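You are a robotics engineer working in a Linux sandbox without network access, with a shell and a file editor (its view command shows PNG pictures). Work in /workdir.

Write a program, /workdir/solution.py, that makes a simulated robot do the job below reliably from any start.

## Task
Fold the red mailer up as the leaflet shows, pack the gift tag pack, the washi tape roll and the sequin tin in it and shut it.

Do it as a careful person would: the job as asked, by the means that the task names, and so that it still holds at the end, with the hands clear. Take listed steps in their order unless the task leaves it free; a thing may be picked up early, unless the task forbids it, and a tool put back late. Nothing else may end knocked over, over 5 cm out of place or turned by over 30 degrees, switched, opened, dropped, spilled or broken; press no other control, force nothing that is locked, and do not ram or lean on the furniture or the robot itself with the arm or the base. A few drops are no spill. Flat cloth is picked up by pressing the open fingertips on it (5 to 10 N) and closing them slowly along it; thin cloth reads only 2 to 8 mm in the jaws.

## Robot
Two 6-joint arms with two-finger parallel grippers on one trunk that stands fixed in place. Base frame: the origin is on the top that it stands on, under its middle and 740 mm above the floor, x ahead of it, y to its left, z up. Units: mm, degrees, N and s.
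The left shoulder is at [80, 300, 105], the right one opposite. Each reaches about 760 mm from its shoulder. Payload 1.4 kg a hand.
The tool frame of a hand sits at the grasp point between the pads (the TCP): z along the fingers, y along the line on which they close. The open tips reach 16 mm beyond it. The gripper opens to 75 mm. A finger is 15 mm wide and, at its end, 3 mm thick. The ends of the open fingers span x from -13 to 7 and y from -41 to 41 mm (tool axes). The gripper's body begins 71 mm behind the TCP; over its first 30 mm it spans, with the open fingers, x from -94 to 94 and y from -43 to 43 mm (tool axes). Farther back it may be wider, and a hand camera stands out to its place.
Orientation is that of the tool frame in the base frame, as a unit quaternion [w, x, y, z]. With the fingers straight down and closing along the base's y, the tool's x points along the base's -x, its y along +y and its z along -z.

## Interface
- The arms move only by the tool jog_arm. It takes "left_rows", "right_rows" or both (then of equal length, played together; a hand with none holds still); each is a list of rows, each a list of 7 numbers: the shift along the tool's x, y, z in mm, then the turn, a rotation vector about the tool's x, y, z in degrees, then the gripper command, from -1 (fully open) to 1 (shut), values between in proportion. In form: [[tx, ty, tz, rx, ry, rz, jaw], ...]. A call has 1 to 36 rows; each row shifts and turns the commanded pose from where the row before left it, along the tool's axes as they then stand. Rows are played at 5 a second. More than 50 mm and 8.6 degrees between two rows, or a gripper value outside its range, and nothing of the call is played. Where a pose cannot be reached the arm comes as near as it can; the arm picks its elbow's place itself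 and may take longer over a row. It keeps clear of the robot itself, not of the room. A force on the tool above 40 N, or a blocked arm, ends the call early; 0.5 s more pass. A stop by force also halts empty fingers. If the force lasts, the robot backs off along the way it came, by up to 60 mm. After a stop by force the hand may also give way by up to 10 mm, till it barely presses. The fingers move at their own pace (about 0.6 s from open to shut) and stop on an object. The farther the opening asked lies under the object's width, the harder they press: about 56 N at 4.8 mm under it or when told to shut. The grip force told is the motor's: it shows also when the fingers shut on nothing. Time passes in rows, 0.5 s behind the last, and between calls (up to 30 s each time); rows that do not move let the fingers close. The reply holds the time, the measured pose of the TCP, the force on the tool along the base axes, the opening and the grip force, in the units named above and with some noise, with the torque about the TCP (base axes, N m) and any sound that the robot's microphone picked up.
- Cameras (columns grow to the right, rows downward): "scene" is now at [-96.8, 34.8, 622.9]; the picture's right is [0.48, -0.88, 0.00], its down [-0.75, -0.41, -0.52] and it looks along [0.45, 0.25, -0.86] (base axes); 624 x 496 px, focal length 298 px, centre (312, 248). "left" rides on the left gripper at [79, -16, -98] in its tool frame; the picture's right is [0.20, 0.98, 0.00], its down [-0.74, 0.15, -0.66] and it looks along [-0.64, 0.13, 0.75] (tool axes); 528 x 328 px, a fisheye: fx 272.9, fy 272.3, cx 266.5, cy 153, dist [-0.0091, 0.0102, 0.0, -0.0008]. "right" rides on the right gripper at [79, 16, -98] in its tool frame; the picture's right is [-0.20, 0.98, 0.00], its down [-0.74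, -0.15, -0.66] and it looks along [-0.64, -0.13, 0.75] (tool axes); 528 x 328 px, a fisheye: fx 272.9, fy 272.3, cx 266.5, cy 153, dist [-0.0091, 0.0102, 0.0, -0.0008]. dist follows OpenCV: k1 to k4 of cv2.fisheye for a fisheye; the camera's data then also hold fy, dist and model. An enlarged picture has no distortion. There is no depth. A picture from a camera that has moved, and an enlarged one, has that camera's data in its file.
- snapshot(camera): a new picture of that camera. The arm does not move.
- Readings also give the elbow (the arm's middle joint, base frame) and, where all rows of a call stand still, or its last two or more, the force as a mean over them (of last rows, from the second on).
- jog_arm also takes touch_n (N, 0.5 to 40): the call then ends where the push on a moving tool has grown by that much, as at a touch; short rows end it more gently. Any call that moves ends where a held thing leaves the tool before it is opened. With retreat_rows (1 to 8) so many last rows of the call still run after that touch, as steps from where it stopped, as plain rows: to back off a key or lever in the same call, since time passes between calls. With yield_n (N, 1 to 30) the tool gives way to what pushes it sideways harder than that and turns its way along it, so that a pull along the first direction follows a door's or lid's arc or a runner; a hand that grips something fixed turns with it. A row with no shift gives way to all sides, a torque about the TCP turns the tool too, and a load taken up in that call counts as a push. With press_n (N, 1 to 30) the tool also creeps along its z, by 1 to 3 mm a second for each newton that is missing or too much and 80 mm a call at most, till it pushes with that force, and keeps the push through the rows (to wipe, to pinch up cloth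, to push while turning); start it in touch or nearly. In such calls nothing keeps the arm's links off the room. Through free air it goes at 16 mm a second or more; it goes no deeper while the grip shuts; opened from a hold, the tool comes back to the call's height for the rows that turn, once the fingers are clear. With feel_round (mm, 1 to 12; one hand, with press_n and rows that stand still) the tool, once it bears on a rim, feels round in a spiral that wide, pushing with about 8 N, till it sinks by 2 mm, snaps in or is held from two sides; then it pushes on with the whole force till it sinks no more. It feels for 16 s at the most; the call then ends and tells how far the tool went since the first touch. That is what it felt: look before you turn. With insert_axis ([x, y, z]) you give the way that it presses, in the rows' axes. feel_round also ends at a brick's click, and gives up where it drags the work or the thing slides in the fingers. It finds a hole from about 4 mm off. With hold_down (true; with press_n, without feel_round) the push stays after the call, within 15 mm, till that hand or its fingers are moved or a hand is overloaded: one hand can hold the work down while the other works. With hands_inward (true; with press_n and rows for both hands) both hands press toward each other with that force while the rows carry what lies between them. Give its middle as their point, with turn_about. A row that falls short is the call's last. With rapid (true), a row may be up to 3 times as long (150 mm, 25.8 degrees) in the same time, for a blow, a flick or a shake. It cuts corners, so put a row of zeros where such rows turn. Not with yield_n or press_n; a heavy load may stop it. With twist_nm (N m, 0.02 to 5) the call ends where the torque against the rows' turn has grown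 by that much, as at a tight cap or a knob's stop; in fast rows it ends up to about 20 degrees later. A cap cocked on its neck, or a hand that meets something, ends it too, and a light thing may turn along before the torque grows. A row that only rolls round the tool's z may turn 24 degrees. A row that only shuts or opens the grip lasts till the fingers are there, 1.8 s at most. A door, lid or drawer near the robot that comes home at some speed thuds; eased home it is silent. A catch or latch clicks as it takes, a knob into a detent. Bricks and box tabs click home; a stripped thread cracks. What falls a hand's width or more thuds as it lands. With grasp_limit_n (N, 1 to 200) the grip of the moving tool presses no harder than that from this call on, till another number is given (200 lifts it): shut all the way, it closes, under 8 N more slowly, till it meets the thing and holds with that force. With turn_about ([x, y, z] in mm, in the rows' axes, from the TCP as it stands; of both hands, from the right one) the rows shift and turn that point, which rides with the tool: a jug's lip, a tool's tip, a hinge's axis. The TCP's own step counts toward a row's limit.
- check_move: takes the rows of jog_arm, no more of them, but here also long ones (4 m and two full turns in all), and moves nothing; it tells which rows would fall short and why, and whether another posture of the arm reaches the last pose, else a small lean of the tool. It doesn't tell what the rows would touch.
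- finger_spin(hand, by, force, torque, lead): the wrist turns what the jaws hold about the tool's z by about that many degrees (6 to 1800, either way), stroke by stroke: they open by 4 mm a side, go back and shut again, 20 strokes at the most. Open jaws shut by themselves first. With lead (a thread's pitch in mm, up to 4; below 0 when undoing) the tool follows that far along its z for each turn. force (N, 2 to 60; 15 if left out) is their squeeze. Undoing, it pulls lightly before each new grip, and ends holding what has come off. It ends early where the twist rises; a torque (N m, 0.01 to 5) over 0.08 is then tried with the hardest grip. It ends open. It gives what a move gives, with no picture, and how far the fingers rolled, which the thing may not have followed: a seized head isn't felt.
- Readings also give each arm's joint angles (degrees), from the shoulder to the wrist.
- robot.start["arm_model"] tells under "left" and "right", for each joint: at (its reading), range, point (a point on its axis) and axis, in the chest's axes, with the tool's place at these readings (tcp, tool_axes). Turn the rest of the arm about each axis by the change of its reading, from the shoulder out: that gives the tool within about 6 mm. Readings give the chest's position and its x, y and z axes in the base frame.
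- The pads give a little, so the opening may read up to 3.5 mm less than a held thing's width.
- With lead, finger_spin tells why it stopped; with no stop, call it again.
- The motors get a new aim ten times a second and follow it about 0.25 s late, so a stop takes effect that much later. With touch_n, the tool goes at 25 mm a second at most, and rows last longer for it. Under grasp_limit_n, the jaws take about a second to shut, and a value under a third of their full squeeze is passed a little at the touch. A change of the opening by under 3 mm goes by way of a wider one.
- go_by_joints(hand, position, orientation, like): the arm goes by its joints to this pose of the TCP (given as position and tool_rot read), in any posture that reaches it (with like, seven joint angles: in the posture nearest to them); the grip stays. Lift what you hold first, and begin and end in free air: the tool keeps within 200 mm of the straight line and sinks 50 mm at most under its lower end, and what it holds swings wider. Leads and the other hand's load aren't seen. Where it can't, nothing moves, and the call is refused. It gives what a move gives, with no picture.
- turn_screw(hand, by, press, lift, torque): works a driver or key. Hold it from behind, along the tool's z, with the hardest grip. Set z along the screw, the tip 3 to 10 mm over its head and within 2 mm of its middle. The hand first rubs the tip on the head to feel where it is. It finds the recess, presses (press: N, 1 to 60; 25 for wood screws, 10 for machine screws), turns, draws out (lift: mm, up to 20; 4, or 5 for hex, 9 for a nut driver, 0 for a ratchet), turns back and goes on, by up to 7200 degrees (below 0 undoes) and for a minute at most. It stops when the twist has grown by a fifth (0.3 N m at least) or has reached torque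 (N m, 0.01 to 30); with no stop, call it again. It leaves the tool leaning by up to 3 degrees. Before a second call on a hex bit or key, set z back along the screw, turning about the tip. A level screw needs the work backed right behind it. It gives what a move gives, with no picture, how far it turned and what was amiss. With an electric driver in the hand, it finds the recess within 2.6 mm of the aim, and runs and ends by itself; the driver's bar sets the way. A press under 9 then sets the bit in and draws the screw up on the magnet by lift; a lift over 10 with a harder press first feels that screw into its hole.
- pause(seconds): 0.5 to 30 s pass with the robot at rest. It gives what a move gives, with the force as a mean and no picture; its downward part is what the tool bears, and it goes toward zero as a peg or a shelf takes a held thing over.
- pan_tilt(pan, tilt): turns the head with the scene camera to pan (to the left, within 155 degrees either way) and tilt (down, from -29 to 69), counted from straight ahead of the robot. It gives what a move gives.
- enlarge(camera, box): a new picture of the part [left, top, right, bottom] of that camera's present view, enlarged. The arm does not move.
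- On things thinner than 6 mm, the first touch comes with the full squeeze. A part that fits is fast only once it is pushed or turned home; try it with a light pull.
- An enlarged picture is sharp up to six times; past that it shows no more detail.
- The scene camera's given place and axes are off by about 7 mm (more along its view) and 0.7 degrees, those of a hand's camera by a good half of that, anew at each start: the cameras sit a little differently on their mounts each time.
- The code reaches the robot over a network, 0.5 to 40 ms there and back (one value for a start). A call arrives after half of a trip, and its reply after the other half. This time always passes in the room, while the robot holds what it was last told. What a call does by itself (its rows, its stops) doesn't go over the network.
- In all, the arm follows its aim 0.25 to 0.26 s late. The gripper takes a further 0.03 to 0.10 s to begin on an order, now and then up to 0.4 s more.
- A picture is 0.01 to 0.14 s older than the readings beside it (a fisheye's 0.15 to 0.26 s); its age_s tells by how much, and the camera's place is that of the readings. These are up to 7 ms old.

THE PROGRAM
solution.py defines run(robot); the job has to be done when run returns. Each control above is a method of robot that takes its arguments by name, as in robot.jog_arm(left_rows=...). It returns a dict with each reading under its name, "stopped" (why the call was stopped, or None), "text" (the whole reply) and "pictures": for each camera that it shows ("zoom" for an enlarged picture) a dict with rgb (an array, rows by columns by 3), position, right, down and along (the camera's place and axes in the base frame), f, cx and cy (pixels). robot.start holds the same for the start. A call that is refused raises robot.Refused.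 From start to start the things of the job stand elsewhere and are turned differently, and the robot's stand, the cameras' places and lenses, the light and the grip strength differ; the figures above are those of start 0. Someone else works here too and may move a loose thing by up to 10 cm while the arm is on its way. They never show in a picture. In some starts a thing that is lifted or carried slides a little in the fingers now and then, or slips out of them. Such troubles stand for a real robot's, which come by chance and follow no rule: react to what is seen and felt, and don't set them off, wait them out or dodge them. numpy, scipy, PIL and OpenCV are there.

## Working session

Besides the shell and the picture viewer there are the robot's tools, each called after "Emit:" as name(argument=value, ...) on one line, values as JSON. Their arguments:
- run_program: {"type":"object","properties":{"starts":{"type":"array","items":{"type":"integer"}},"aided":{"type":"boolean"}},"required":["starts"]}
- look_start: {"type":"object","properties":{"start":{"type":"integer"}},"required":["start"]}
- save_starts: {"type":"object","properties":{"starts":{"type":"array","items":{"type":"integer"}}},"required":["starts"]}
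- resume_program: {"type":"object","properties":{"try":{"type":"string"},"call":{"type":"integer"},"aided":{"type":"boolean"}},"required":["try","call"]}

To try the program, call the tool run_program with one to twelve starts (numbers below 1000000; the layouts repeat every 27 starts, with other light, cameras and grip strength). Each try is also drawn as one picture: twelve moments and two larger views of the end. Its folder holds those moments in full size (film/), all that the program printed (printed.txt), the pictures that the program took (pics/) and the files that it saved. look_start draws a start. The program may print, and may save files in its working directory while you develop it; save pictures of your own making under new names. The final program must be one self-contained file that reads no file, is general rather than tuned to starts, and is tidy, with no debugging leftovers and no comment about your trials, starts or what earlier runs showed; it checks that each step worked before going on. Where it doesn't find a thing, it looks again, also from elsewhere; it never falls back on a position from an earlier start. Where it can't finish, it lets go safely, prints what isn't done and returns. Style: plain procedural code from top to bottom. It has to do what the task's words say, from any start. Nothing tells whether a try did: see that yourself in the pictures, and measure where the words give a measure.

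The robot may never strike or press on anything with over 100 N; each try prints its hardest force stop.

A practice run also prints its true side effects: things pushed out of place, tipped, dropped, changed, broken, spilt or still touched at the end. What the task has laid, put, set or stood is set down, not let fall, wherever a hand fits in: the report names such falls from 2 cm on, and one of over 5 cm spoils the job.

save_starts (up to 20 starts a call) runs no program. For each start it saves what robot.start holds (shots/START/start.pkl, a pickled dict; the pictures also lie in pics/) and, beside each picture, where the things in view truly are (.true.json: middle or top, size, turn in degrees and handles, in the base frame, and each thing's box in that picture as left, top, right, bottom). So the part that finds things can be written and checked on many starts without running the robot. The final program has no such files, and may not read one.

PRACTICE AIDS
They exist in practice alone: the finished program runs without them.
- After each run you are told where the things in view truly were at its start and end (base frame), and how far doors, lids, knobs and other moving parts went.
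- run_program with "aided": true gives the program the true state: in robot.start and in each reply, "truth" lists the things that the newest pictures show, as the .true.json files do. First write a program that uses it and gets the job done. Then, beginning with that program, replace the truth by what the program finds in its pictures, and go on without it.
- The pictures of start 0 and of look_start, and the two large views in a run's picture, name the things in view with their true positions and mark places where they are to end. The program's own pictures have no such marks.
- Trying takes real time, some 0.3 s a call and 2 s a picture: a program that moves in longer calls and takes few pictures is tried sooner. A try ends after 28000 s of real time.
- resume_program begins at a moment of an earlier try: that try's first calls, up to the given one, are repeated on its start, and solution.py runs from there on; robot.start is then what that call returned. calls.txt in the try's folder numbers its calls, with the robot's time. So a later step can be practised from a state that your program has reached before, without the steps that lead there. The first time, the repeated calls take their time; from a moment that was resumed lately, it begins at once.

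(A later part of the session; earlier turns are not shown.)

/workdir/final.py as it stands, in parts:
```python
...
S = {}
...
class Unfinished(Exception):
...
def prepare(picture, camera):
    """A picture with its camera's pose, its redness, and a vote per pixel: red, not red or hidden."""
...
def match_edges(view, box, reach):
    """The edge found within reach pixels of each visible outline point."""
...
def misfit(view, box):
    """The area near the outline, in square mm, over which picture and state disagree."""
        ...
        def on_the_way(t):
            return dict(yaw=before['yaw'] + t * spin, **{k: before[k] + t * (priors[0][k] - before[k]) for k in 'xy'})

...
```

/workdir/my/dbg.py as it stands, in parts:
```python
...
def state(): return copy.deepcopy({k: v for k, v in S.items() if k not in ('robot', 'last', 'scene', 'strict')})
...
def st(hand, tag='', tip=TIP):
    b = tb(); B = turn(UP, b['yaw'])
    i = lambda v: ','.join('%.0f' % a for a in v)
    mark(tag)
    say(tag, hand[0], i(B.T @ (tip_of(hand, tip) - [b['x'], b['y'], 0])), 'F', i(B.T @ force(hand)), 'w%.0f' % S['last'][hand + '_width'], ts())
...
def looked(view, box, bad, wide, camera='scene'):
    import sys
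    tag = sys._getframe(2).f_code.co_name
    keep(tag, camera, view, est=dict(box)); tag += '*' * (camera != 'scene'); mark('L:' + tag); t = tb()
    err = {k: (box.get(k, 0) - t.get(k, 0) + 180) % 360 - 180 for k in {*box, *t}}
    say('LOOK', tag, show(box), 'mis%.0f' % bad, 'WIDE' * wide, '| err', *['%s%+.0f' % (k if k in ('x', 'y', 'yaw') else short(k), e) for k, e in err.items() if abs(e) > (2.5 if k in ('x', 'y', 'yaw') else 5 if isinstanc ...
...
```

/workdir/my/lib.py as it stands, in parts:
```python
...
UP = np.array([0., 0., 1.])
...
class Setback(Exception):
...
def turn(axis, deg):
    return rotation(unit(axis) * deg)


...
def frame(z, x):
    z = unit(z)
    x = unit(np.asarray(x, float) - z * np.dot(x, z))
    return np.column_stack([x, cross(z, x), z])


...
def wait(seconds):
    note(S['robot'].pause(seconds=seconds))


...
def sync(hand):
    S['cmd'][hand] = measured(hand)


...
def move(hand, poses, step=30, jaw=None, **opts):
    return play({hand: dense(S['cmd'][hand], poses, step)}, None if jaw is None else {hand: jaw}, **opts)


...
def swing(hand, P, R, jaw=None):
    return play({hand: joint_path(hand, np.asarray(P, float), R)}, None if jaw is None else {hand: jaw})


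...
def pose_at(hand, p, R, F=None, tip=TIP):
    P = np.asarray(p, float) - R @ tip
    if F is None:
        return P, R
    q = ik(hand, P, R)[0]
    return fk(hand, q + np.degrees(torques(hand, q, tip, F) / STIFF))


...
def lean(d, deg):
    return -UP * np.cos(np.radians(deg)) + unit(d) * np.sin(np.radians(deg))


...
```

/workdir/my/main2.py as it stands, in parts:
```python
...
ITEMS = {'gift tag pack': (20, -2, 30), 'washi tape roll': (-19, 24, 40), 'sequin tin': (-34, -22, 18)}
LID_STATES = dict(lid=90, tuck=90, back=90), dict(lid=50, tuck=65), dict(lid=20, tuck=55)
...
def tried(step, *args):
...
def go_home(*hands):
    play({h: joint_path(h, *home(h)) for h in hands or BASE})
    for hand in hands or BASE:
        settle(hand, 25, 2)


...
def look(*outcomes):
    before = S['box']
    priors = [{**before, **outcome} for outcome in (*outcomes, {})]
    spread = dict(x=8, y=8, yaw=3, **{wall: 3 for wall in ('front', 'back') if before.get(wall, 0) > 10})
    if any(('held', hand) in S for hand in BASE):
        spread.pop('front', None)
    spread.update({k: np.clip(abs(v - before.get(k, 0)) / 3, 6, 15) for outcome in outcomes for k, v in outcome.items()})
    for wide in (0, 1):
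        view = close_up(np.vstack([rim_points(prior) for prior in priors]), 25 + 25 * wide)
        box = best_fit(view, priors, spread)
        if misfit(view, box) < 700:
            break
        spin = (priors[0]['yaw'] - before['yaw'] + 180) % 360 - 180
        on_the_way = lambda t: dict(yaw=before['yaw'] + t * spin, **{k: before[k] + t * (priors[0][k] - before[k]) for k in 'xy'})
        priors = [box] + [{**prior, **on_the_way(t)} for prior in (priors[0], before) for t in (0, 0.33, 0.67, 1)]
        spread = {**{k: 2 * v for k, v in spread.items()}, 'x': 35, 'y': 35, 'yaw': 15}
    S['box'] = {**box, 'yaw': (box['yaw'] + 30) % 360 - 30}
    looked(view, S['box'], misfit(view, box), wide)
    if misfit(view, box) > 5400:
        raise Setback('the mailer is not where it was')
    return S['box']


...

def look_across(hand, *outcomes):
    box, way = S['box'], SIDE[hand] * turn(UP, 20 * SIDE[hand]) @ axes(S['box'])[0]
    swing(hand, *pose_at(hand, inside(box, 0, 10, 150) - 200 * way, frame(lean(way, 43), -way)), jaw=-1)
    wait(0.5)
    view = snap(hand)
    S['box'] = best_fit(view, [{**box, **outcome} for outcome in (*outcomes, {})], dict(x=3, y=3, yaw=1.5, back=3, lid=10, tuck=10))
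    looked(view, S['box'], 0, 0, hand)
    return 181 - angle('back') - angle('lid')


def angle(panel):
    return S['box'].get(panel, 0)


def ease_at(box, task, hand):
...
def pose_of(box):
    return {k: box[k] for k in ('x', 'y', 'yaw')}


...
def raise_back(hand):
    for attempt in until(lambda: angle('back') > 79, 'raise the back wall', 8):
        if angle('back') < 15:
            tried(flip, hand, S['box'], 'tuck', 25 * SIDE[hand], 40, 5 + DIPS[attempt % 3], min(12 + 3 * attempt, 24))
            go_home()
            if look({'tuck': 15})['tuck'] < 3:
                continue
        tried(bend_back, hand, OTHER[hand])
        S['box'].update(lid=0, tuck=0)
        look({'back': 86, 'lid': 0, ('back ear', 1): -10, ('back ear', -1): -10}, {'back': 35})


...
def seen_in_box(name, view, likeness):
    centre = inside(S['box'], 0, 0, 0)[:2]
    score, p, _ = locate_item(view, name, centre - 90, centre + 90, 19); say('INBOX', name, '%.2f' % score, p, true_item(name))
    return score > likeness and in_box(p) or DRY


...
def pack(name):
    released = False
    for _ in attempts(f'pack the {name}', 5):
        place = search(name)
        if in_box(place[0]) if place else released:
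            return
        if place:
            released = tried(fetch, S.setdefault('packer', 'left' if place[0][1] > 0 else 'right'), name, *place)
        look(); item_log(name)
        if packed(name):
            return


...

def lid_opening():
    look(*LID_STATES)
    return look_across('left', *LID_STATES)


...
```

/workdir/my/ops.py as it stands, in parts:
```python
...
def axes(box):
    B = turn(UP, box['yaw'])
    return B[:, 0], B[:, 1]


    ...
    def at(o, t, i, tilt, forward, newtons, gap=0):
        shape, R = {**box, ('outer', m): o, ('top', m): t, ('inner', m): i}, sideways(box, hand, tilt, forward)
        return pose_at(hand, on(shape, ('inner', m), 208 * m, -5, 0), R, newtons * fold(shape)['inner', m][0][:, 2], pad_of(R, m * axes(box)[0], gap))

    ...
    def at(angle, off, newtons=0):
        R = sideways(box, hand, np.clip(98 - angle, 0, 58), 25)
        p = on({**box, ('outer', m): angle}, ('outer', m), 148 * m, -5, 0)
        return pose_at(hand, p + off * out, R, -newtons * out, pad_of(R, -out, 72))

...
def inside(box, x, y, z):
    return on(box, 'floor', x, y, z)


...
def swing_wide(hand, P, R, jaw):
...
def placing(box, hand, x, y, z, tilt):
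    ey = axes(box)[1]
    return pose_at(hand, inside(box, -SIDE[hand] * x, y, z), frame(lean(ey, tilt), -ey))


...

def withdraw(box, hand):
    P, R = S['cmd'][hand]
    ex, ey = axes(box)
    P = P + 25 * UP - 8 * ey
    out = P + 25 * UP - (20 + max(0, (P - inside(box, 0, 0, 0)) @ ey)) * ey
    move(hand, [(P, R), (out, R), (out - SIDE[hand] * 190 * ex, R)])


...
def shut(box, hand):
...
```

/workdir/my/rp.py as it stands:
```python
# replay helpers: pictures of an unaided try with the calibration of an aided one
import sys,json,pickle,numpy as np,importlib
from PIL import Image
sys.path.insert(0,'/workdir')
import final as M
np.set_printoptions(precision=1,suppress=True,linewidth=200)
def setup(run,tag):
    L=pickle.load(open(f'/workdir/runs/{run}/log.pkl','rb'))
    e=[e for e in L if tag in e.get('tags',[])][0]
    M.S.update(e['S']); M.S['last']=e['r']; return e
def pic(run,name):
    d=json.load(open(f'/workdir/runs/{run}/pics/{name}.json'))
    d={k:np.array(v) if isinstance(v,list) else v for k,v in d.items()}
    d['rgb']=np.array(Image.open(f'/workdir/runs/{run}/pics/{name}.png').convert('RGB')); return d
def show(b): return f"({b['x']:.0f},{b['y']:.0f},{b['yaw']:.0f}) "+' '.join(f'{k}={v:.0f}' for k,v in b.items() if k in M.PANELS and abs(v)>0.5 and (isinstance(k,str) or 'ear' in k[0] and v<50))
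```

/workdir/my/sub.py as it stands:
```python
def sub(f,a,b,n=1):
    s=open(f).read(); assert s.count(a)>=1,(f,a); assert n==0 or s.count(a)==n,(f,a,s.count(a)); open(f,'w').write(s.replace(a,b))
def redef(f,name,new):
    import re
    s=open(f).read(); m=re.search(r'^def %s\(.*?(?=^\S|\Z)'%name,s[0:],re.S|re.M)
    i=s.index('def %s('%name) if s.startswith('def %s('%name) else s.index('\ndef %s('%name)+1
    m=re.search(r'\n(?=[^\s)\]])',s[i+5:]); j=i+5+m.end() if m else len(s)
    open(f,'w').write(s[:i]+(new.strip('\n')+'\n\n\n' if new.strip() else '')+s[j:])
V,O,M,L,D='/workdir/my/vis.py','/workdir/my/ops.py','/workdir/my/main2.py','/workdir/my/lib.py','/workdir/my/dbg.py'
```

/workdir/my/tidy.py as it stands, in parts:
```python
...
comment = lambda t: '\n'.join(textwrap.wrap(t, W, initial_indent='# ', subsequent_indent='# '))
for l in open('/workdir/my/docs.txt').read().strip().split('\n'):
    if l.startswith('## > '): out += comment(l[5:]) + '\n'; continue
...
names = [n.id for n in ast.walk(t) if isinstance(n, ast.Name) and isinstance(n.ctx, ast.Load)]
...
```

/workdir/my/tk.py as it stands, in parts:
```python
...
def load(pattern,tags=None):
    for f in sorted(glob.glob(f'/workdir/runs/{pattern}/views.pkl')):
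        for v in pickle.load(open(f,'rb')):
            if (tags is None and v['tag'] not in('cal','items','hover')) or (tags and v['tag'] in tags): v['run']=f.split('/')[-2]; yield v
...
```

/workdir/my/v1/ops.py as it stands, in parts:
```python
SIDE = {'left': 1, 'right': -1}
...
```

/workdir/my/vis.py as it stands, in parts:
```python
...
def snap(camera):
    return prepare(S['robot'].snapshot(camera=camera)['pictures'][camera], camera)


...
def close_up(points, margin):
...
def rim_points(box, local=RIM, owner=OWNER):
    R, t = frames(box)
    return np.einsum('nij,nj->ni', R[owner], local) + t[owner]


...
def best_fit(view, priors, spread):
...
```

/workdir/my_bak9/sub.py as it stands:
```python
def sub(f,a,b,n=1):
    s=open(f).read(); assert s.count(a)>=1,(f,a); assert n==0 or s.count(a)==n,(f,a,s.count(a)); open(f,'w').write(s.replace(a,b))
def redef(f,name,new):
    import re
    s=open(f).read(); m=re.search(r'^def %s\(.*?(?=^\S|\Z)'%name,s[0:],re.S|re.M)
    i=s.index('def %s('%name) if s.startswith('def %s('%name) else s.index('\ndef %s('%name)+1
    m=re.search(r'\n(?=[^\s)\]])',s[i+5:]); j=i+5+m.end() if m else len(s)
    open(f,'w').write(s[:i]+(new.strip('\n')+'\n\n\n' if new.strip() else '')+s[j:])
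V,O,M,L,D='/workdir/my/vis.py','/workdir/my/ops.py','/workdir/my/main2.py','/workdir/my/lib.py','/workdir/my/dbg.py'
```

```bash
cd /workdir; cp -r my my_bak10; grep -l "steps farther" runs/08[3-9]_start*/lines.txt; cat > /tmp/a.py <<'E'
exec(open('/workdir/my/rp.py').read())
import glob
from final import *
for f in sorted(glob.glob('/workdir/runs/08[679]_start*/views.pkl')):
    out=[]
    for v in pickle.load(open(f,'rb')):
        if v['tag'] in('lid_opening','close_lid'):
            S.update(last=v['last'],error=v['error'])
            view=prepare(v['picture'],v['camera']); b=v['est']; t=v['truth']
            m=match_edges(view,b,3)
            out.append('%s%s %d %d/%d o%d/%d'%(v['tag'][0],'*'*(v['camera']!='scene'),misfit(view,b),(abs(m['offset'])<2).sum(),m['expected'],181-b['back']-b['lid'],181-t['back']-t['lid']))
    print(f.split('/')[3],' | '.join(out))
E
python3 /tmp/a.py
```

```text
runs/084_start35/lines.txt
runs/086_start60/lines.txt
runs/086_start62/lines.txt
086_start34 
086_start35 c 1436 205/268 o107/91 | c* 0 277/274 o92/91 | l 69 187/286 o0/-1 | l* 130 233/247 o2/-1 | l 79 162/297 o-4/-1 | l* 170 338/351 o2/-1
086_start58 c 294 248/312 o96/93 | c* 0 231/214 o94/93 | l 81 208/288 o0/-1 | l* 85 111/133 o3/-1 | l 92 175/298 o-5/-1 | l* 237 179/192 o3/-1
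086_start60 c 461 212/293 o92/92 | c* 0 239/223 o93/92 | l 72 187/287 o1/-1 | l* 125 226/191 o-1/-1 | l 77 187/244 o23/-1 | l* 200 271/260 o2/-1
086_start62 c 489 183/271 o109/94 | c* 15 245/242 o94/94 | l 51 155/232 o22/-1 | l* 84 243/237 o2/-1 | l 33 187/302 o0/-1 | l* 163 318/326 o3/-1
086_start64 c 107 222/263 o97/96 | c* 85 266/243 o97/96 | l 96 226/272 o0/-1 | l* 146 219/235 o2/-1 | l 87 178/241 o20/-1 | l* 339 319/325 o3/-1
086_start65 c 48 216/254 o95/96 | c* 0 228/188 o97/96 | l 122 229/292 o0/0 | l* 215 137/134 o3/0 | l 124 182/235 o23/-1 | l* 297 213/201 o3/-1
086_start67 c 222 235/290 o95/93 | c* 0 222/206 o94/93 | l 89 219/284 o-1/-1 | l* 69 111/128 o2/-1 | l 78 170/297 o-3/-1 | l* 248 191/208 o3/-1
086_start68 c 82 210/266 o97/95 | c* 0 236/220 o96/95 | l 76 217/290 o0/-1 | l* 46 137/142 o2/-1 | l 67 181/297 o-4/-1 | l* 236 207/216 o3/-1
086_start69 c 455 229/291 o93/93 | c* 0 216/178 o94/93 | l 97 239/319 o0/-1 | l* 101 102/119 o3/-1 | l 76 186/298 o-4/-1 | l* 231 177/195 o3/-1
086_start7 
086_start70 c 238 208/263 o98/97 | c* 18 234/200 o97/97 | l 85 246/319 o0/-1 | l* 110 135/158 o2/-1 | l 68 174/299 o-6/-1 | l* 307 213/206 o-8/-1
087_start61 c 959 234/247 o98/101 | c* 20 284/276 o99/101 | l 54 240/272 o0/-1 | l* 25 256/253 o-6/-1 | l 36 177/252 o21/-1 | l* 150 319/319 o2/-1
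087_start71 c 401 199/261 o95/96 | c* 0 277/254 o96/96 | l 107 212/288 o-1/-1 | l* 123 249/253 o3/-1 | l 78 186/298 o-3/-1 | l* 300 318/317 o3/-1
087_start72 c 180 227/266 o96/95 | c* 50 273/246 o95/95 | l 44 215/291 o-1/-1 | l* 71 212/201 o2/-1 | l 67 175/299 o-3/-1 | l* 193 308/300 o2/-1
087_start73 c 12 202/245 o97/100 | c* 66 266/242 o100/100 | l 94 197/265 o23/-1 | l* 142 251/247 o2/-1 | l 93 186/244 o23/-1 | l* 247 260/247 o0/-1
087_start74 c 26 192/260 o95/96 | c* 0 224/207 o97/96 | l 116 197/275 o-1/-1 | l* 134 110/122 o3/-1 | l 90 182/299 o-4/-1 | l* 315 179/183 o-5/-1
087_start75 c 11 192/243 o97/98 | c* 0 242/228 o98/98 | l 85 201/290 o0/-1 | l* 143 163/171 o2/-1 | l 72 173/299 o-5/-1 | l* 223 218/232 o3/-1
087_start76 c 0 221/263 o97/99 | c* 0 210/204 o99/99 | l 58 189/217 o22/-1 | l* 111 210/206 o-1/-1 | l 37 194/269 o19/-1 | l* 283 198/197 o3/-1
087_start77 c 0 212/241 o98/99 | c* 0 268/236 o98/99 | l 38 219/292 o0/-1 | l* 65 255/248 o2/-1 | l 39 193/268 o21/-1 | l* 69 327/325 o2/-1
087_start78 c 164 211/265 o97/96 | c* 0 268/249 o96/96 | l 41 176/237 o22/-1 | l* 97 190/190 o3/-1 | l 29 172/282 o-3/-1 | l* 81 282/292 o2/-1
087_start79 c 0 238/301 o95/99 | c* 0 247/220 o99/99 | l 84 228/289 o0/-1 | l* 34 180/190 o3/-1 | l 83 174/298 o-3/-1 | l* 80 287/297 o3/-1
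087_start88 c 1132 234/300 o95/98 | c* 0 276/275 o97/98 | l 52 214/272 o0/-1 | l* 0 252/257 o3/-1 | l 50 221/329 o0/-1 | l* 85 331/346 o3/-1
087_start89 
089_start82 c 234 213/261 o95/95 | c* 52 256/240 o95/95 | l 65 162/216 o22/-1 | l* 122 213/197 o3/-1 | l 58 167/224 o20/-1 | l* 287 273/245 o-3/-1
089_start84 c 490 198/295 o95/95 | c* 0 253/242 o96/95 | l 98 171/232 o22/-1 | l* 116 214/225 o0/-1 | l 80 175/303 o-5/-1 | l* 236 295/291 o2/-1
```

```bash
cd /workdir; grep -n "def press_home" -A22 my/ops.py; grep -n "def close_lid" -A18 my/main2.py; cat > /tmp/e.py <<'E'
exec(open('/workdir/my/sub.py').read())
sub(M,"""        if angle('back') < 15:
            tried(flip, hand""","""        if angle('back') < 15:
            S['box'] = {**pose_of(S['box']), 'front': angle('front')}
            tried(flip, hand""")
sub(M,"""        priors = [box] + [{**prior, **on_the_way(t)} for prior in (priors[0], before) for t in (0, 0.33, 0.67, 1)]
""","""        stages = (0, 0.33, 0.67, 1) if pose_of(priors[0]) != pose_of(before) else (0,)
        priors = [box] + [{**prior, **on_the_way(t)} for prior in priors for t in stages]
""")
sub(M,"""    S['box'] = best_fit(view, [{**box, **outcome} for outcome in (*outcomes, {})], dict(x=3, y=3, yaw=1.5, back=3, lid=10, tuck=10))
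    looked(view, S['box'], 0, 0, hand)
""","""    box = best_fit(view, [{**box, **outcome} for outcome in (*outcomes, {})], dict(x=3, y=3, yaw=1.5, back=3, lid=10, tuck=10))
    looked(view, box, misfit(view, box), 0, hand)
    if misfit(view, box) > 1200:
        raise Setback('the hand sees the mailer elsewhere than the head')
    S['box'] = box
""")
redef(M,'packed','''
def packed(name, closely):
    if seen_in_box(name, close_up(rim_points(S['box']), 25), 0.38):
        return True
    return closely and seen_in_box(name, peek(S['box'], 'left'), 0.55)
''')
sub(M,"if packed(name):","if packed(name, released):")
s=open(O).read()
s=s.replace("def withdraw(","""def peek(box, hand):
    way = [placing(box, hand, x, -45, z, 30) for x, z in [(195, 42), (180, 100), (50, 115)]]
    swing_wide(hand, *way[0], -1)
    move(hand, [*way[1:], pose_at(hand, inside(box, -35 * SIDE[hand], -30, 115), frame(-UP, -SIDE[hand] * axes(box)[0]))])
    wait(0.5)
    view = snap(hand); st(hand, 'peek')
    move(hand, way[:0:-1])
    return view


def withdraw(""",1)
open(O,'w').write(s)
E
python3 /tmp/e.py; grep -n "withdraw\|packed\|look_across" my/docs.txt
```

```text
753:def press_home(box, hand):
754-    ex, ey = axes(box)
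755-    R = turn(ex, 35) @ frame(lean(SIDE[hand] * ex, 10), -SIDE[hand] * ex)
756-    at = lambda y, z, F=None: pose_at(hand, inside(box, 40 * SIDE[hand], y, z), R, F)
757-    swing(hand, *at(-92, 105), jaw=1)
758-    move(hand, [at(-92, 48)], step=20)
759-    settle(hand, tries=1)
760-    move(hand, [at(-65, 48)], step=6)
761-    stop = S['cmd'][OTHER[hand]]
762-    play({hand: [at(-63, 48, n * ey) for n in (2, 4, 6, 6)], OTHER[hand]: [pose_at(OTHER[hand], *stop, -n * ey, 0 * TIP) for n in (1, 2, 4, 4)]})
763-    st(hand, 'squared'); expect(0, 'squared')
764-    play({hand: dense(S['cmd'][hand], [at(-68, 48), at(-88, 48), at(-88, 95)], 15), OTHER[hand]: [stop]})
765-    press(hand, inside(box, 30 * SIDE[hand], -40, 70), R, 10)
766-    st(hand, 'pressed'); expect(0, 'pressed')
767-    unpress(hand, 55)
414:def close_lid():
415-    back_stop(S['box'], 'right')
416-    look()
417-    opening = look_across('left')
418-    if opening > 16:
419-        shut(S['box'], 'left')
420-        go_home('left')
421-        opening = lid_opening()
422-    if opening <= 16:
423-        press_home(S['box'], 'left')
424-    go_home('left')
425-    back_off('right', 90)
426-    go_home('right')
427-
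428-
429-def room_to_work():
430-    S['seen'], S['to pack'], S['box'] = {}, list(ITEMS), BENCH
431-    spot_items(prepare(S['robot'].start['pictures']['scene'], 'scene'))
432-    S['spots'] = [p[:2] for p, _ in S['seen'].values()]
174:withdraw: Lift the hand out of the mailer and move it aside.
204:look_across: Look at the lid from the side with a hand's camera; returns the degrees by which it stands open.
235:packed: Whether the head, or else a hand held above, sees the thing in the mailer.
```

```bash
cd /workdir; cat > /tmp/e.py <<'E'
exec(open('/workdir/my/sub.py').read())
sub(M,"if packed(name, released):","if packed(name, released or not place):")
sub(O,"[at(-68, 48), at(-88, 48), at(-88, 95)], 15)","[at(-68, 48), at(-88, 48), at(-88, 108), at(-38, 108)], 15)")
redef(M,'look_across','''
def look_across(hand, *outcomes):
    box, way = S['box'], SIDE[hand] * turn(UP, 20 * SIDE[hand]) @ axes(S['box'])[0]
    swing(hand, *pose_at(hand, inside(box, 0, 10, 150) - 200 * way, frame(lean(way, 43), -way)), jaw=-1)
    wait(0.5)
    view = snap(hand)
    S['box'] = best_fit(view, [{**box, **outcome} for outcome in (*outcomes, {})], dict(x=3, y=3, yaw=1.5, back=3, lid=10, tuck=10))
    looked(view, S['box'], misfit(view, S['box']), 0, hand)
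    return misfit(view, S['box']) < 1200


def lid_opening():
    return 181 - angle('back') - angle('lid')
''')
s=open(M).read(); i=s.rindex('def lid_opening'); j=s.index('\n\n\n',i); print(s[i:j])
s=s[:i]+'''def look_at_lid():
    look(*LID_STATES)
    if not look_across('left', *LID_STATES):
        raise Setback('hand and head see the mailer differently')'''+s[j:]
open(M,'w').write(s)
sub(M,"""    opening = look_across('left')
    if opening > 16:
        shut(S['box'], 'left')
        go_home('left')
        opening = lid_opening()
    if opening <= 16:""","""    look_across('left')
    if lid_opening() > 16:
        shut(S['box'], 'left')
        go_home('left')
        look_at_lid()
    if lid_opening() <= 16:""")
sub(M,"""        opening = lid_opening()
        go_home()
        if opening < 5:""","""        look_at_lid()
        go_home()
        if lid_opening() < 5:""")
T='/workdir/my/docs.txt'
sub(T,"withdraw: Lift","peek: A hand's picture into the open mailer, taken from above and the side.\nwithdraw: Lift")
sub(T,"returns the degrees by which it stands open.","returns whether picture and state agree.")
sub(T,"packed: Whether the head, or else a hand held above, sees the thing in the mailer.","packed: Whether the head sees the thing in the mailer, or else, if it is to be looked for closely, a hand.")
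s=open(T).read(); import re
s=re.sub(r'^lid_opening:.*$',"look_at_lid: Update the lid's state from the head's view and a hand's, which must agree.\nlid_opening: The degrees by which the lid was last seen to stand open.",s,flags=re.M); open(T,'w').write(s)
E
python3 /tmp/e.py; grep -n "def lid_opening\|def look_at_lid" my/main2.py; python3 my/tidy.py; cat > /tmp/a.py <<'E'
exec(open('/workdir/my/rp.py').read())
setup('089_start84','L:close_lid')
S=M.S
import itertools,time
def look(names,*o):
    it=iter(names)
    M.close_up=lambda *a: M.prepare(pic('088_start84',next(it)+'_zoom'),'scene')
    t=time.time(); b=M.look(*o); print(names,show(b),M.misfit(M.prepare(pic('088_start84',names[1]+'_zoom'),'scene'),b),time.time()-t); return b
b0=dict(S['box'])
for d in [dict(x=270,y=-12,yaw=242),dict(x=268,y=-15,yaw=243),dict(x=272,y=-16,yaw=241),dict(x=266,y=-12,yaw=244)]:
    S['box']={**b0,**d,'lid':83,'tuck':90,'back':90}
    look(['627','628'],*M.LID_STATES)
E
python3 /tmp/a.py
```

```text
def lid_opening():
    look(*LID_STATES)
    return look_across('left', *LID_STATES)
95:def lid_opening():
411:def look_at_lid():
dropped: ['force']
unused local roomy {'box'}
2374 lines
['627', '628'] (318,-6,211) front=88 tuck=74 back=90 lid=41 663.0708048631644 2.280616283416748
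['627', '628'] (318,-6,211) front=88 tuck=74 back=90 lid=41 663.1033383800645 2.2407829761505127
['627', '628'] (318,-6,211) front=88 tuck=74 back=90 lid=41 659.6825297362241 2.3524651527404785
['627', '628'] (319,-6,211) front=88 tuck=74 back=90 lid=41 659.749567242163 2.309870719909668
```

```bash
cd /workdir; python3 - <<'E'
import json,pickle
from PIL import Image
for s in (12,39,66,93):
    T={}
    for c in ['scene','left','right']:
        for t in json.load(open(f'shots/{s}/pics/000_{c}.true.json'))['things']: T[t['name']]=t
    print(s,[(n,t['centre'],t.get('size'),t.get('yaw')) for n,t in T.items() if not n.startswith('red mailer ')])
im=Image.new('RGB',(1248,496))
im.paste(Image.open('shots/12/pics/000_scene.png'),(0,0)); im.paste(Image.open('runs/088_start93/pics/002_scene.png'),(624,0)); im.save('/tmp/pm.png')
E
ls runs/088_start93/pics runs/*start12* runs/*start39* runs/*start66* -d
```

```text
12 [('red mailer', [140.0, -163.0, 2.0], [196.0, 123.0, 3.0], -30.0), ('gift tag pack', [418.0, -184.0, 14.0], [80.0, 50.0, 16.0], 35.0), ('washi tape roll', [465.0, -260.0, 14.0], [46.0, 45.0, 16.0], 32.0), ('sequin tin', [513.0, -337.0, 14.0], [50.0, 50.0, 16.0], 32.0), ('small kit board', [465.0, -260.0, 3.0], [120.0, 280.0, 6.0], 32.0), ('mailer leaflet', [490.0, 124.0, 133.0], [420.0, 193.0, 265.0], -48.0)]
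39 [('red mailer', [140.0, -163.0, 2.0], [196.0, 123.0, 3.0], -30.0), ('gift tag pack', [418.0, -184.0, 14.0], [80.0, 50.0, 16.0], 35.0), ('washi tape roll', [465.0, -260.0, 14.0], [46.0, 45.0, 16.0], 32.0), ('sequin tin', [513.0, -337.0, 14.0], [50.0, 50.0, 16.0], 32.0), ('small kit board', [465.0, -260.0, 3.0], [120.0, 280.0, 6.0], 32.0), ('mailer leaflet', [490.0, 124.0, 133.0], [420.0, 193.0, 265.0], -48.0)]
66 [('red mailer', [140.0, -163.0, 2.0], [196.0, 123.0, 3.0], -30.0), ('gift tag pack', [418.0, -184.0, 14.0], [80.0, 50.0, 16.0], 35.0), ('washi tape roll', [465.0, -260.0, 14.0], [46.0, 45.0, 16.0], 32.0), ('sequin tin', [513.0, -337.0, 14.0], [50.0, 50.0, 16.0], 32.0), ('small kit board', [465.0, -260.0, 3.0], [120.0, 280.0, 6.0], 32.0), ('mailer leaflet', [490.0, 124.0, 133.0], [420.0, 193.0, 265.0], -48.0)]
93 [('red mailer', [140.0, -163.0, 2.0], [196.0, 123.0, 3.0], -30.0), ('gift tag pack', [418.0, -184.0, 14.0], [80.0, 50.0, 16.0], 35.0), ('washi tape roll', [465.0, -260.0, 14.0], [46.0, 45.0, 16.0], 32.0), ('sequin tin', [513.0, -337.0, 14.0], [50.0, 50.0, 16.0], 32.0), ('small kit board', [465.0, -260.0, 3.0], [120.0, 280.0, 6.0], 32.0), ('mailer leaflet', [490.0, 124.0, 133.0], [420.0, 193.0, 265.0], -48.0)]
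runs/011_start12
runs/084_start12
runs/085_start12
runs/088_start93/picsls: cannot access 'runs/*start39*': No such file or directory
ls: cannot access 'runs/*start66*': No such file or directory
```

View /tmp/pm.png

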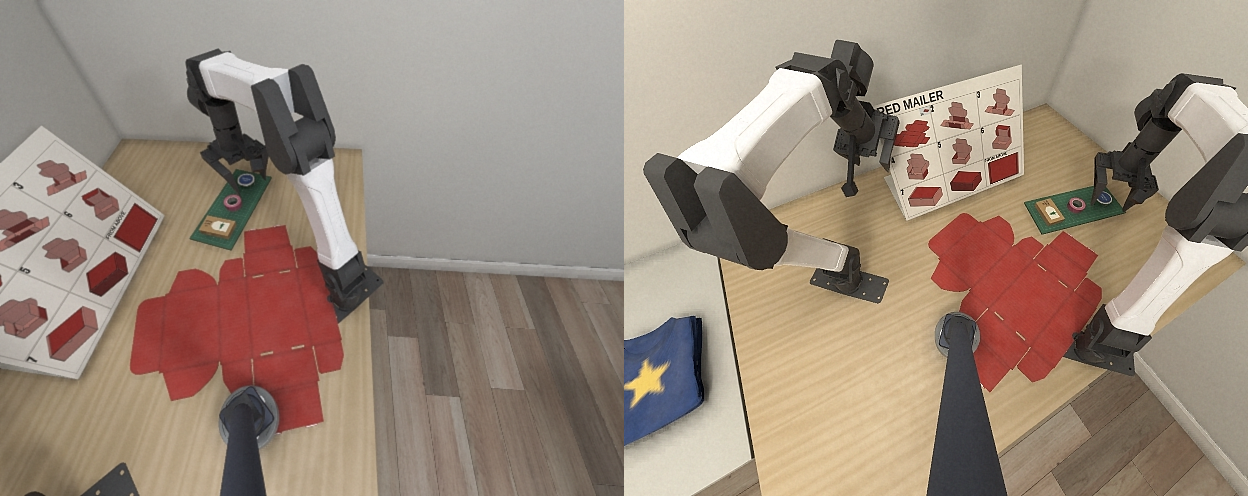

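```bash
cd /workdir; python3 my/state.py 089_start82 | tr ';' '\n' | grep -n "packed\|erected"; cat > t.sh <<'E'
#!/bin/bash
# t.sh file run call: build with a test stage (def test) from a saved state
cd /workdir; python3 my/state.py $2 $3 > /tmp/state.py
(cat $1; echo; echo "STEPS.append(('test', test)); STAGES = '${4:-test}'") > /tmp/stages.py
./b.sh my/lib.py my/vis.py my/dbg.py /tmp/state.py my/ops.py my/main2.py /tmp/stages.py
E
chmod +x t.sh; cat > /tmp/t1.py <<'E'
def test():
    sync('right'); S['box']['tuck'] = 0
    box = look({'tuck': 15})
    tried(lift_lid, box, 'right')
    look({'back': 30, 'lid': 4, 'tuck': 0})
E
./t.sh /tmp/t1.py 089_start82 120
```

```text
108: 283 L:erect_side erected
127: 325 L:erect_side erected
142: 402 packed
```

Emit:
resume_program(try="088_start82", call=120, aided=true)

```text
start 82: the program ran to its end; ended at 234 s after 16 calls; force stops 0; side effects: parcel is still touched; parcel front is still touched; picture: runs/090_start82/film.png
truly, at the start (base frame, mm): red mailer middle [278.0, 143.0, 2.0], turned 99.0 degrees; gift tag pack middle [236.0, 537.0, 14.0], turned -76.0 degrees; red mailer inside top [274.0, 142.0, 3.0], turned 99.0 degrees; washi tape roll middle [147.0, 520.0, 14.0], turned -79.0 degrees; sequin tin middle [59.0, 502.0, 14.0], turned -79.0 degrees; red mailer right front ear middle [350.0, 279.0, 2.0], turned to -0.0 degrees (shut 90.0, open 0.0); red mailer front wall middle [371.0, 158.0, 2.0], turned to 0.0 degrees (shut 90.0, open 0.0); red mailer right outer wall middle [257.0, 272.0, 2.0], turned to 0.0 degrees (shut 90.0, open 0.0); red mailer right wall top middle [251.0, 308.0, 2.0], turned to 0.0 degrees (shut 90.0, open 0.0); red mailer right inner wall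 middle [246.0, 343.0, 2.0], turned to 0.0 degrees (shut 90.0, open 0.0); red mailer right back ear middle [167.0, 249.0, 2.0], turned to 0.0 degrees (shut 90.0, open 0.0); red mailer left inner wall middle [311.0, -56.0, 2.0], turned to 0.0 degrees (shut 90.0, open 0.0); red mailer left front ear middle [389.0, 37.0, 2.0], turned to -0.0 degrees (shut 90.0, open 0.0); red mailer back wall middle [185.0, 128.0, 2.0], turned to -0.0 degrees (shut 90.0, open 0.0); red mailer left wall top middle [305.0, -22.0, 2.0], turned to 0.0 degrees (shut 90.0, open 0.0); red mailer left outer wall middle [299.0, 14.0, 2.0], turned to 0.0 degrees (shut 90.0, open 0.0)
truly, at the end (base frame, mm): red mailer middle [259.0, 65.0, 2.0], turned -177.0 degrees; gift tag pack middle [236.0, 537.0, 14.0], turned -76.0 degrees; red mailer inside top [260.0, 61.0, 3.0], turned -177.0 degrees; washi tape roll middle [147.0, 520.0, 14.0], turned -79.0 degrees; sequin tin middle [59.0, 502.0, 14.0], turned -79.0 degrees; red mailer front wall middle [254.0, 154.0, 19.0], turned to 33.2 degrees (shut 90.0, open 0.0); red mailer tuck flap middle [274.0, -187.0, 97.0], turned to 2.1 degrees (shut 90.0, open 0.0); red mailer right front ear middle [132.0, 146.0, 19.0], turned to 0.0 degrees (shut 90.0, open 0.0); red mailer right outer wall middle [129.0, 58.0, 2.0], turned to 0.0 degrees (shut 90.0, open 0.0); red mailer back wall middle [265.0, -25.0, 16.0], turned to 26.0 degrees (shut 90.0, open 0.0); red mailer left front ear middle [377.0, 160.0, 19.0], turned to -0.0 degrees (shut 90.0, open 0.0); red mailer left outer wall middle [390.0, 73.0, 2.0], turned to 0.1 degrees (shut 90.0, open 0.0); red mailer lid middle [270.0, -108.0, 56.0], turned to 0.3 degrees (shut 90.0, open 0.0); red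 mailer right wall top middle [93.0, 56.0, 2.0], turned to -0.0 degrees (shut 90.0, open 0.0); red mailer right back ear middle [142.0, -31.0, 15.0], turned to 0.2 degrees (shut 90.0, open 0.0); red mailer left wall top middle [426.0, 75.0, 2.0], turned to -0.0 degrees (shut 90.0, open 0.0)
truly, parts that move: red mailer right front ear turns from 90 (shut) to 0 (open) degrees: -0 at the start, -0 to -0 on the way, 0 at the end; red mailer front wall turns from 90 (shut) to 0 (open) degrees: 0 at the start, 0 to 86.8 on the way, 33.2 at the end; red mailer right outer wall turns from 90 (shut) to 0 (open) degrees: 0 at the start, 0 to 0.2 on the way, 0 at the end; red mailer right wall top turns from 90 (shut) to 0 (open) degrees: 0 at the start, 0 to 0 on the way, -0 at the end; red mailer right inner wall turns from 90 (shut) to 0 (open) degrees: 0 at the start, 0 to 0 on the way, 0 at the end; red mailer right back ear turns from 90 (shut) to 0 (open) degrees: 0 at the start, 0 to 0.2 on the way, 0.2 at the end; red mailer left inner wall turns from 90 (shut) to 0 (open) degrees: 0 at the start, 0 to 0 on the way, 0 at the end; red mailer left front ear turns from 90 (shut) to 0 (open) degrees: -0 at the start, -0 to -0 on the way, -0 at the end
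The mailer is folded, packed and shut.
```

```bash
cd /workdir; cat $(ls -d runs/090*)/lines.txt
```

```text
LOOK test (264,71,184) F50 T12 mis577  | err F+15 T-7
level r -17,319,8 F 0,0,-0 w40 (265,70,184) F35 T19
under r -16,284,6 F 1,1,-1 w40 (265,70,184) F35 T19
pinched r -13,274,37 F 1,1,-1 w2 (265,70,184) F35 B4 L3 T19
arc r -11,250,105 F 2,4,-2 w2 (265,69,184) F35 B18 L11 T10
arc r -10,192,174 F 3,3,-0 w2 (265,69,184) F34 B44 L11
arc r -10,119,211 F 5,3,-2 w2 (265,68,184) F34 B70 L9 T-17
off r -18,254,173 F 2,-1,-1 w30 (265,67,184) F33 B26
LOOK test (264,68,184) F50 T3 B24 L3 mis717 WIDE | err F+16
```

```bash
cd /workdir; cat > /tmp/t1.py <<'E'
def test():
    look()
    view = peek(S['box'], 'left')
    for name in ITEMS: seen_in_box(name, view, 0.55)
    look()
    go_home()
    look()
E
./t.sh /tmp/t1.py 089_start82 402; python3 my/dry.py
```

```text
The mailer is folded, packed and shut.
calls 4 rows 57
```

Emit:
resume_program(try="089_start82", call=402, aided=true)

```text
start 82: the program ran to its end; ended at 741 s after 10 calls; force stops 0; side effects: none; picture: runs/091_start82/film.png
truly, at the start (base frame, mm): red mailer middle [278.0, 143.0, 2.0], turned 99.0 degrees; gift tag pack middle [236.0, 537.0, 14.0], turned -76.0 degrees; red mailer inside top [274.0, 142.0, 3.0], turned 99.0 degrees; washi tape roll middle [147.0, 520.0, 14.0], turned -79.0 degrees; sequin tin middle [59.0, 502.0, 14.0], turned -79.0 degrees; red mailer right front ear middle [350.0, 279.0, 2.0], turned to -0.0 degrees (shut 90.0, open 0.0); red mailer front wall middle [371.0, 158.0, 2.0], turned to 0.0 degrees (shut 90.0, open 0.0); red mailer right outer wall middle [257.0, 272.0, 2.0], turned to 0.0 degrees (shut 90.0, open 0.0); red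 mailer right wall top middle [251.0, 308.0, 2.0], turned to 0.0 degrees (shut 90.0, open 0.0); red mailer right inner wall middle [246.0, 343.0, 2.0], turned to 0.0 degrees (shut 90.0, open 0.0); red mailer right back ear middle [167.0, 249.0, 2.0], turned to 0.0 degrees (shut 90.0, open 0.0); red mailer left inner wall middle [311.0, -56.0, 2.0], turned to 0.0 degrees (shut 90.0, open 0.0); red mailer left front ear middle [389.0, 37.0, 2.0], turned to -0.0 degrees (shut 90.0, open 0.0); red mailer back wall middle [185.0, 128.0, 2.0], turned to -0.0 degrees (shut 90.0, open 0.0); red mailer left wall top middle [305.0, -22.0, 2.0], turned to 0.0 degrees (shut 90.0, open 0.0); red mailer left outer wall middle [299.0, 14.0, 2.0], turned to 0.0 degrees (shut 90.0, open 0.0)
truly, at the end (base frame, mm): red mailer middle [273.0, -8.0, 2.0], turned -91.0 degrees; gift tag pack middle [288.0, 38.0, 11.0], turned 173.0 degrees; red mailer inside top [277.0, -9.0, 3.0], turned -91.0 degrees; washi tape roll middle [309.0, -28.0, 11.0], turned -119.0 degrees; sequin tin middle [258.0, -42.0, 11.0], turned 162.0 degrees; red mailer right lid wing middle [340.0, -121.0, 127.0], turned to 1.0 degrees (shut 90.0, open 0.0); red mailer left lid wing middle [344.0, 101.0, 127.0], turned to 0.2 degrees (shut 90.0, open 0.0); red mailer right wall top middle [271.0, -104.0, 67.0], turned to 89.8 degrees (shut 90.0, open 0.0); red mailer right outer wall middle [271.0, -107.0, 34.0], turned to 89.6 degrees (shut 90.0, open 0.0); red mailer left wall top middle [275.0, 87.0, 67.0], turned to 85.9 degrees (shut 90.0, open 0.0); red mailer right back ear middle [307.0, -104.0, 34.0], turned to 89.5 degrees (shut 90.0, open 0.0); red mailer right inner wall middle [271.0, -100.0, 35.0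], turned to 89.6 degrees (shut 90.0, open 0.0); red mailer right front ear middle [237.0, -103.0, 33.0], turned to 89.5 degrees (shut 90.0, open 0.0); red mailer left outer wall middle [275.0, 90.0, 34.0], turned to 89.6 degrees (shut 90.0, open 0.0); red mailer left back ear middle [311.0, 86.0, 34.0], turned to 89.5 degrees (shut 90.0, open 0.0); red mailer left inner wall middle [275.0, 83.0, 35.0], turned to 93.4 degrees (shut 90.0, open 0.0)
truly, parts that move: red mailer right front ear turns from 90 (shut) to 0 (open) degrees: -0 at the start, -0 to 164.8 on the way, 89.5 at the end; red mailer front wall turns from 90 (shut) to 0 (open) degrees: 0 at the start, 0 to 91.2 on the way, 89.1 at the end; red mailer right outer wall turns from 90 (shut) to 0 (open) degrees: 0 at the start, 0 to 90.4 on the way, 89.6 at the end; red mailer right wall top turns from 90 (shut) to 0 (open) degrees: 0 at the start, 0 to 99.2 on the way, 89.8 at the end; red mailer right inner wall turns from 90 (shut) to 0 (open) degrees: 0 at the start, 0 to 110.5 on the way, 89.6 at the end; red mailer right back ear turns from 90 (shut) to 0 (open) degrees: 0 at the start, -18.5 to 155.2 on the way, 89.5 at the end; red mailer left inner wall turns from 90 (shut) to 0 (open) degrees: 0 at the start, 0 to 111.6 on the way, 93.4 at the end; red mailer left front ear turns from 90 (shut) to 0 (open) degrees: -0 at the start, -0 to 166.3 on the way, 89.5 at the end
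The mailer is folded, packed and shut.
```

```bash
cd /workdir; cat $(ls -d runs/091*)/lines.txt
```

```text
LOOK test (280,-6,269) F89 B89 L-3 mis0  | err
peek l -37,-29,112 F -2,-2,-1 w75 (279,-6,270) F89 B86
INBOX gift tag pack 0.83 [291.6  39.2   6. ] (array([293.8,  40.6,  11. ]), 173.0, 0)
INBOX washi tape roll 0.48 [315.6 -26.8   6. ] (array([315.5, -25.2,  11. ]), -119.0, 0)
INBOX sequin tin 0.71 [264.6 -41.8   6. ] (array([264.7, -39.7,  11. ]), 162.0, 0)
LOOK test (280,-6,269) F89 B89 L-3 mis0  | err
LOOK test (280,-6,269) F89 B89 L-3 mis0  | err
```

```bash
cd /workdir; python3 my/tidy.py; cp final.py final_v2.py; cp final.py solution.py; diff final_v1.py final.py | head -120
```

```text
dropped: ['force']
unused local roomy {'box'}
2374 lines
1590a1591,1602
> def peek(box, hand):
>     """A hand's picture into the open mailer, taken from above and the side."""
>     way = [placing(box, hand, x, -45, z, 30) for x, z in [(195, 42), (180, 100), (50, 115)]]
>     swing_wide(hand, *way[0], -1)
>     move(hand,
>          [*way[1:], pose_at(hand, inside(box, -35 * SIDE[hand], -30, 115), frame(-UP, -SIDE[hand] * axes(box)[0]))])
>     wait(0.5)
>     view = snap(hand)
>     move(hand, way[:0:-1])
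>     return view
> 
> 
1763c1775
<     play({hand: dense(S['cmd'][hand], [at(-68, 48), at(-88, 48), at(-88, 95)], 15), OTHER[hand]: [stop]})
---
>     play({hand: dense(S['cmd'][hand], [at(-68, 48), at(-88, 48), at(-88, 108), at(-38, 108)], 15), OTHER[hand]: [stop]})
1906c1918,1919
<         priors = [box] + [{**prior, **on_the_way(t)} for prior in (priors[0], before) for t in (0, 0.33, 0.67, 1)]
---
>         stages = (0, 0.33, 0.67, 1) if pose_of(priors[0]) != pose_of(before) else (0,)
>         priors = [box] + [{**prior, **on_the_way(t)} for prior in priors for t in stages]
1926c1939
<     """Look at the lid from the side with a hand's camera; returns the degrees by which it stands open."""
---
>     """Look at the lid from the side with a hand's camera; returns whether picture and state agree."""
1933c1946
<     return 181 - angle('back') - angle('lid')
---
>     return misfit(view, S['box']) < 1200
1936,1937c1949,1950
< def lid_opening():
<     """The degrees by which the lid stands open, from the head's view and a hand's."""
---
> def look_at_lid():
>     """Update the lid's state from the head's view and a hand's, which must agree."""
1939c1952,1958
<     return look_across('left', *LID_STATES)
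---
>     if not look_across('left', *LID_STATES):
>         raise Setback('hand and head see the mailer differently')
> 
> 
> def lid_opening():
>     """The degrees by which the lid was last seen to stand open."""
>     return 181 - angle('back') - angle('lid')
2079a2099
>             S['box'] = {**pose_of(S['box']), 'front': angle('front')}
2211,2212c2231,2232
< def packed(name):
<     """Whether the head, or else a hand held above, sees the thing in the mailer."""
---
> def packed(name, closely):
>     """Whether the head sees the thing in the mailer, or else, if it is to be looked for closely, a hand."""
2215,2219c2235
<     swing_wide('left', *pose_at('left', inside(S['box'], -35, -30, 115), frame(-UP, -axes(S['box'])[0])), -1)
<     wait(0.5)
<     view = snap('left')
<     leave('left')
<     return seen_in_box(name, view, 0.55)
---
>     return closely and seen_in_box(name, peek(S['box'], 'left'), 0.55)
2248c2264
<         if packed(name):
---
>         if packed(name, released or not place):
2309,2310c2325,2326
<     opening = look_across('left')
<     if opening > 16:
---
>     look_across('left')
>     if lid_opening() > 16:
2313,2314c2329,2330
<         opening = lid_opening()
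<     if opening <= 16:
---
>         look_at_lid()
>     if lid_opening() <= 16:
2325c2341
<         opening = lid_opening()
---
>         look_at_lid()
2327c2343
<         if opening < 5:
---
>         if lid_opening() < 5:
```

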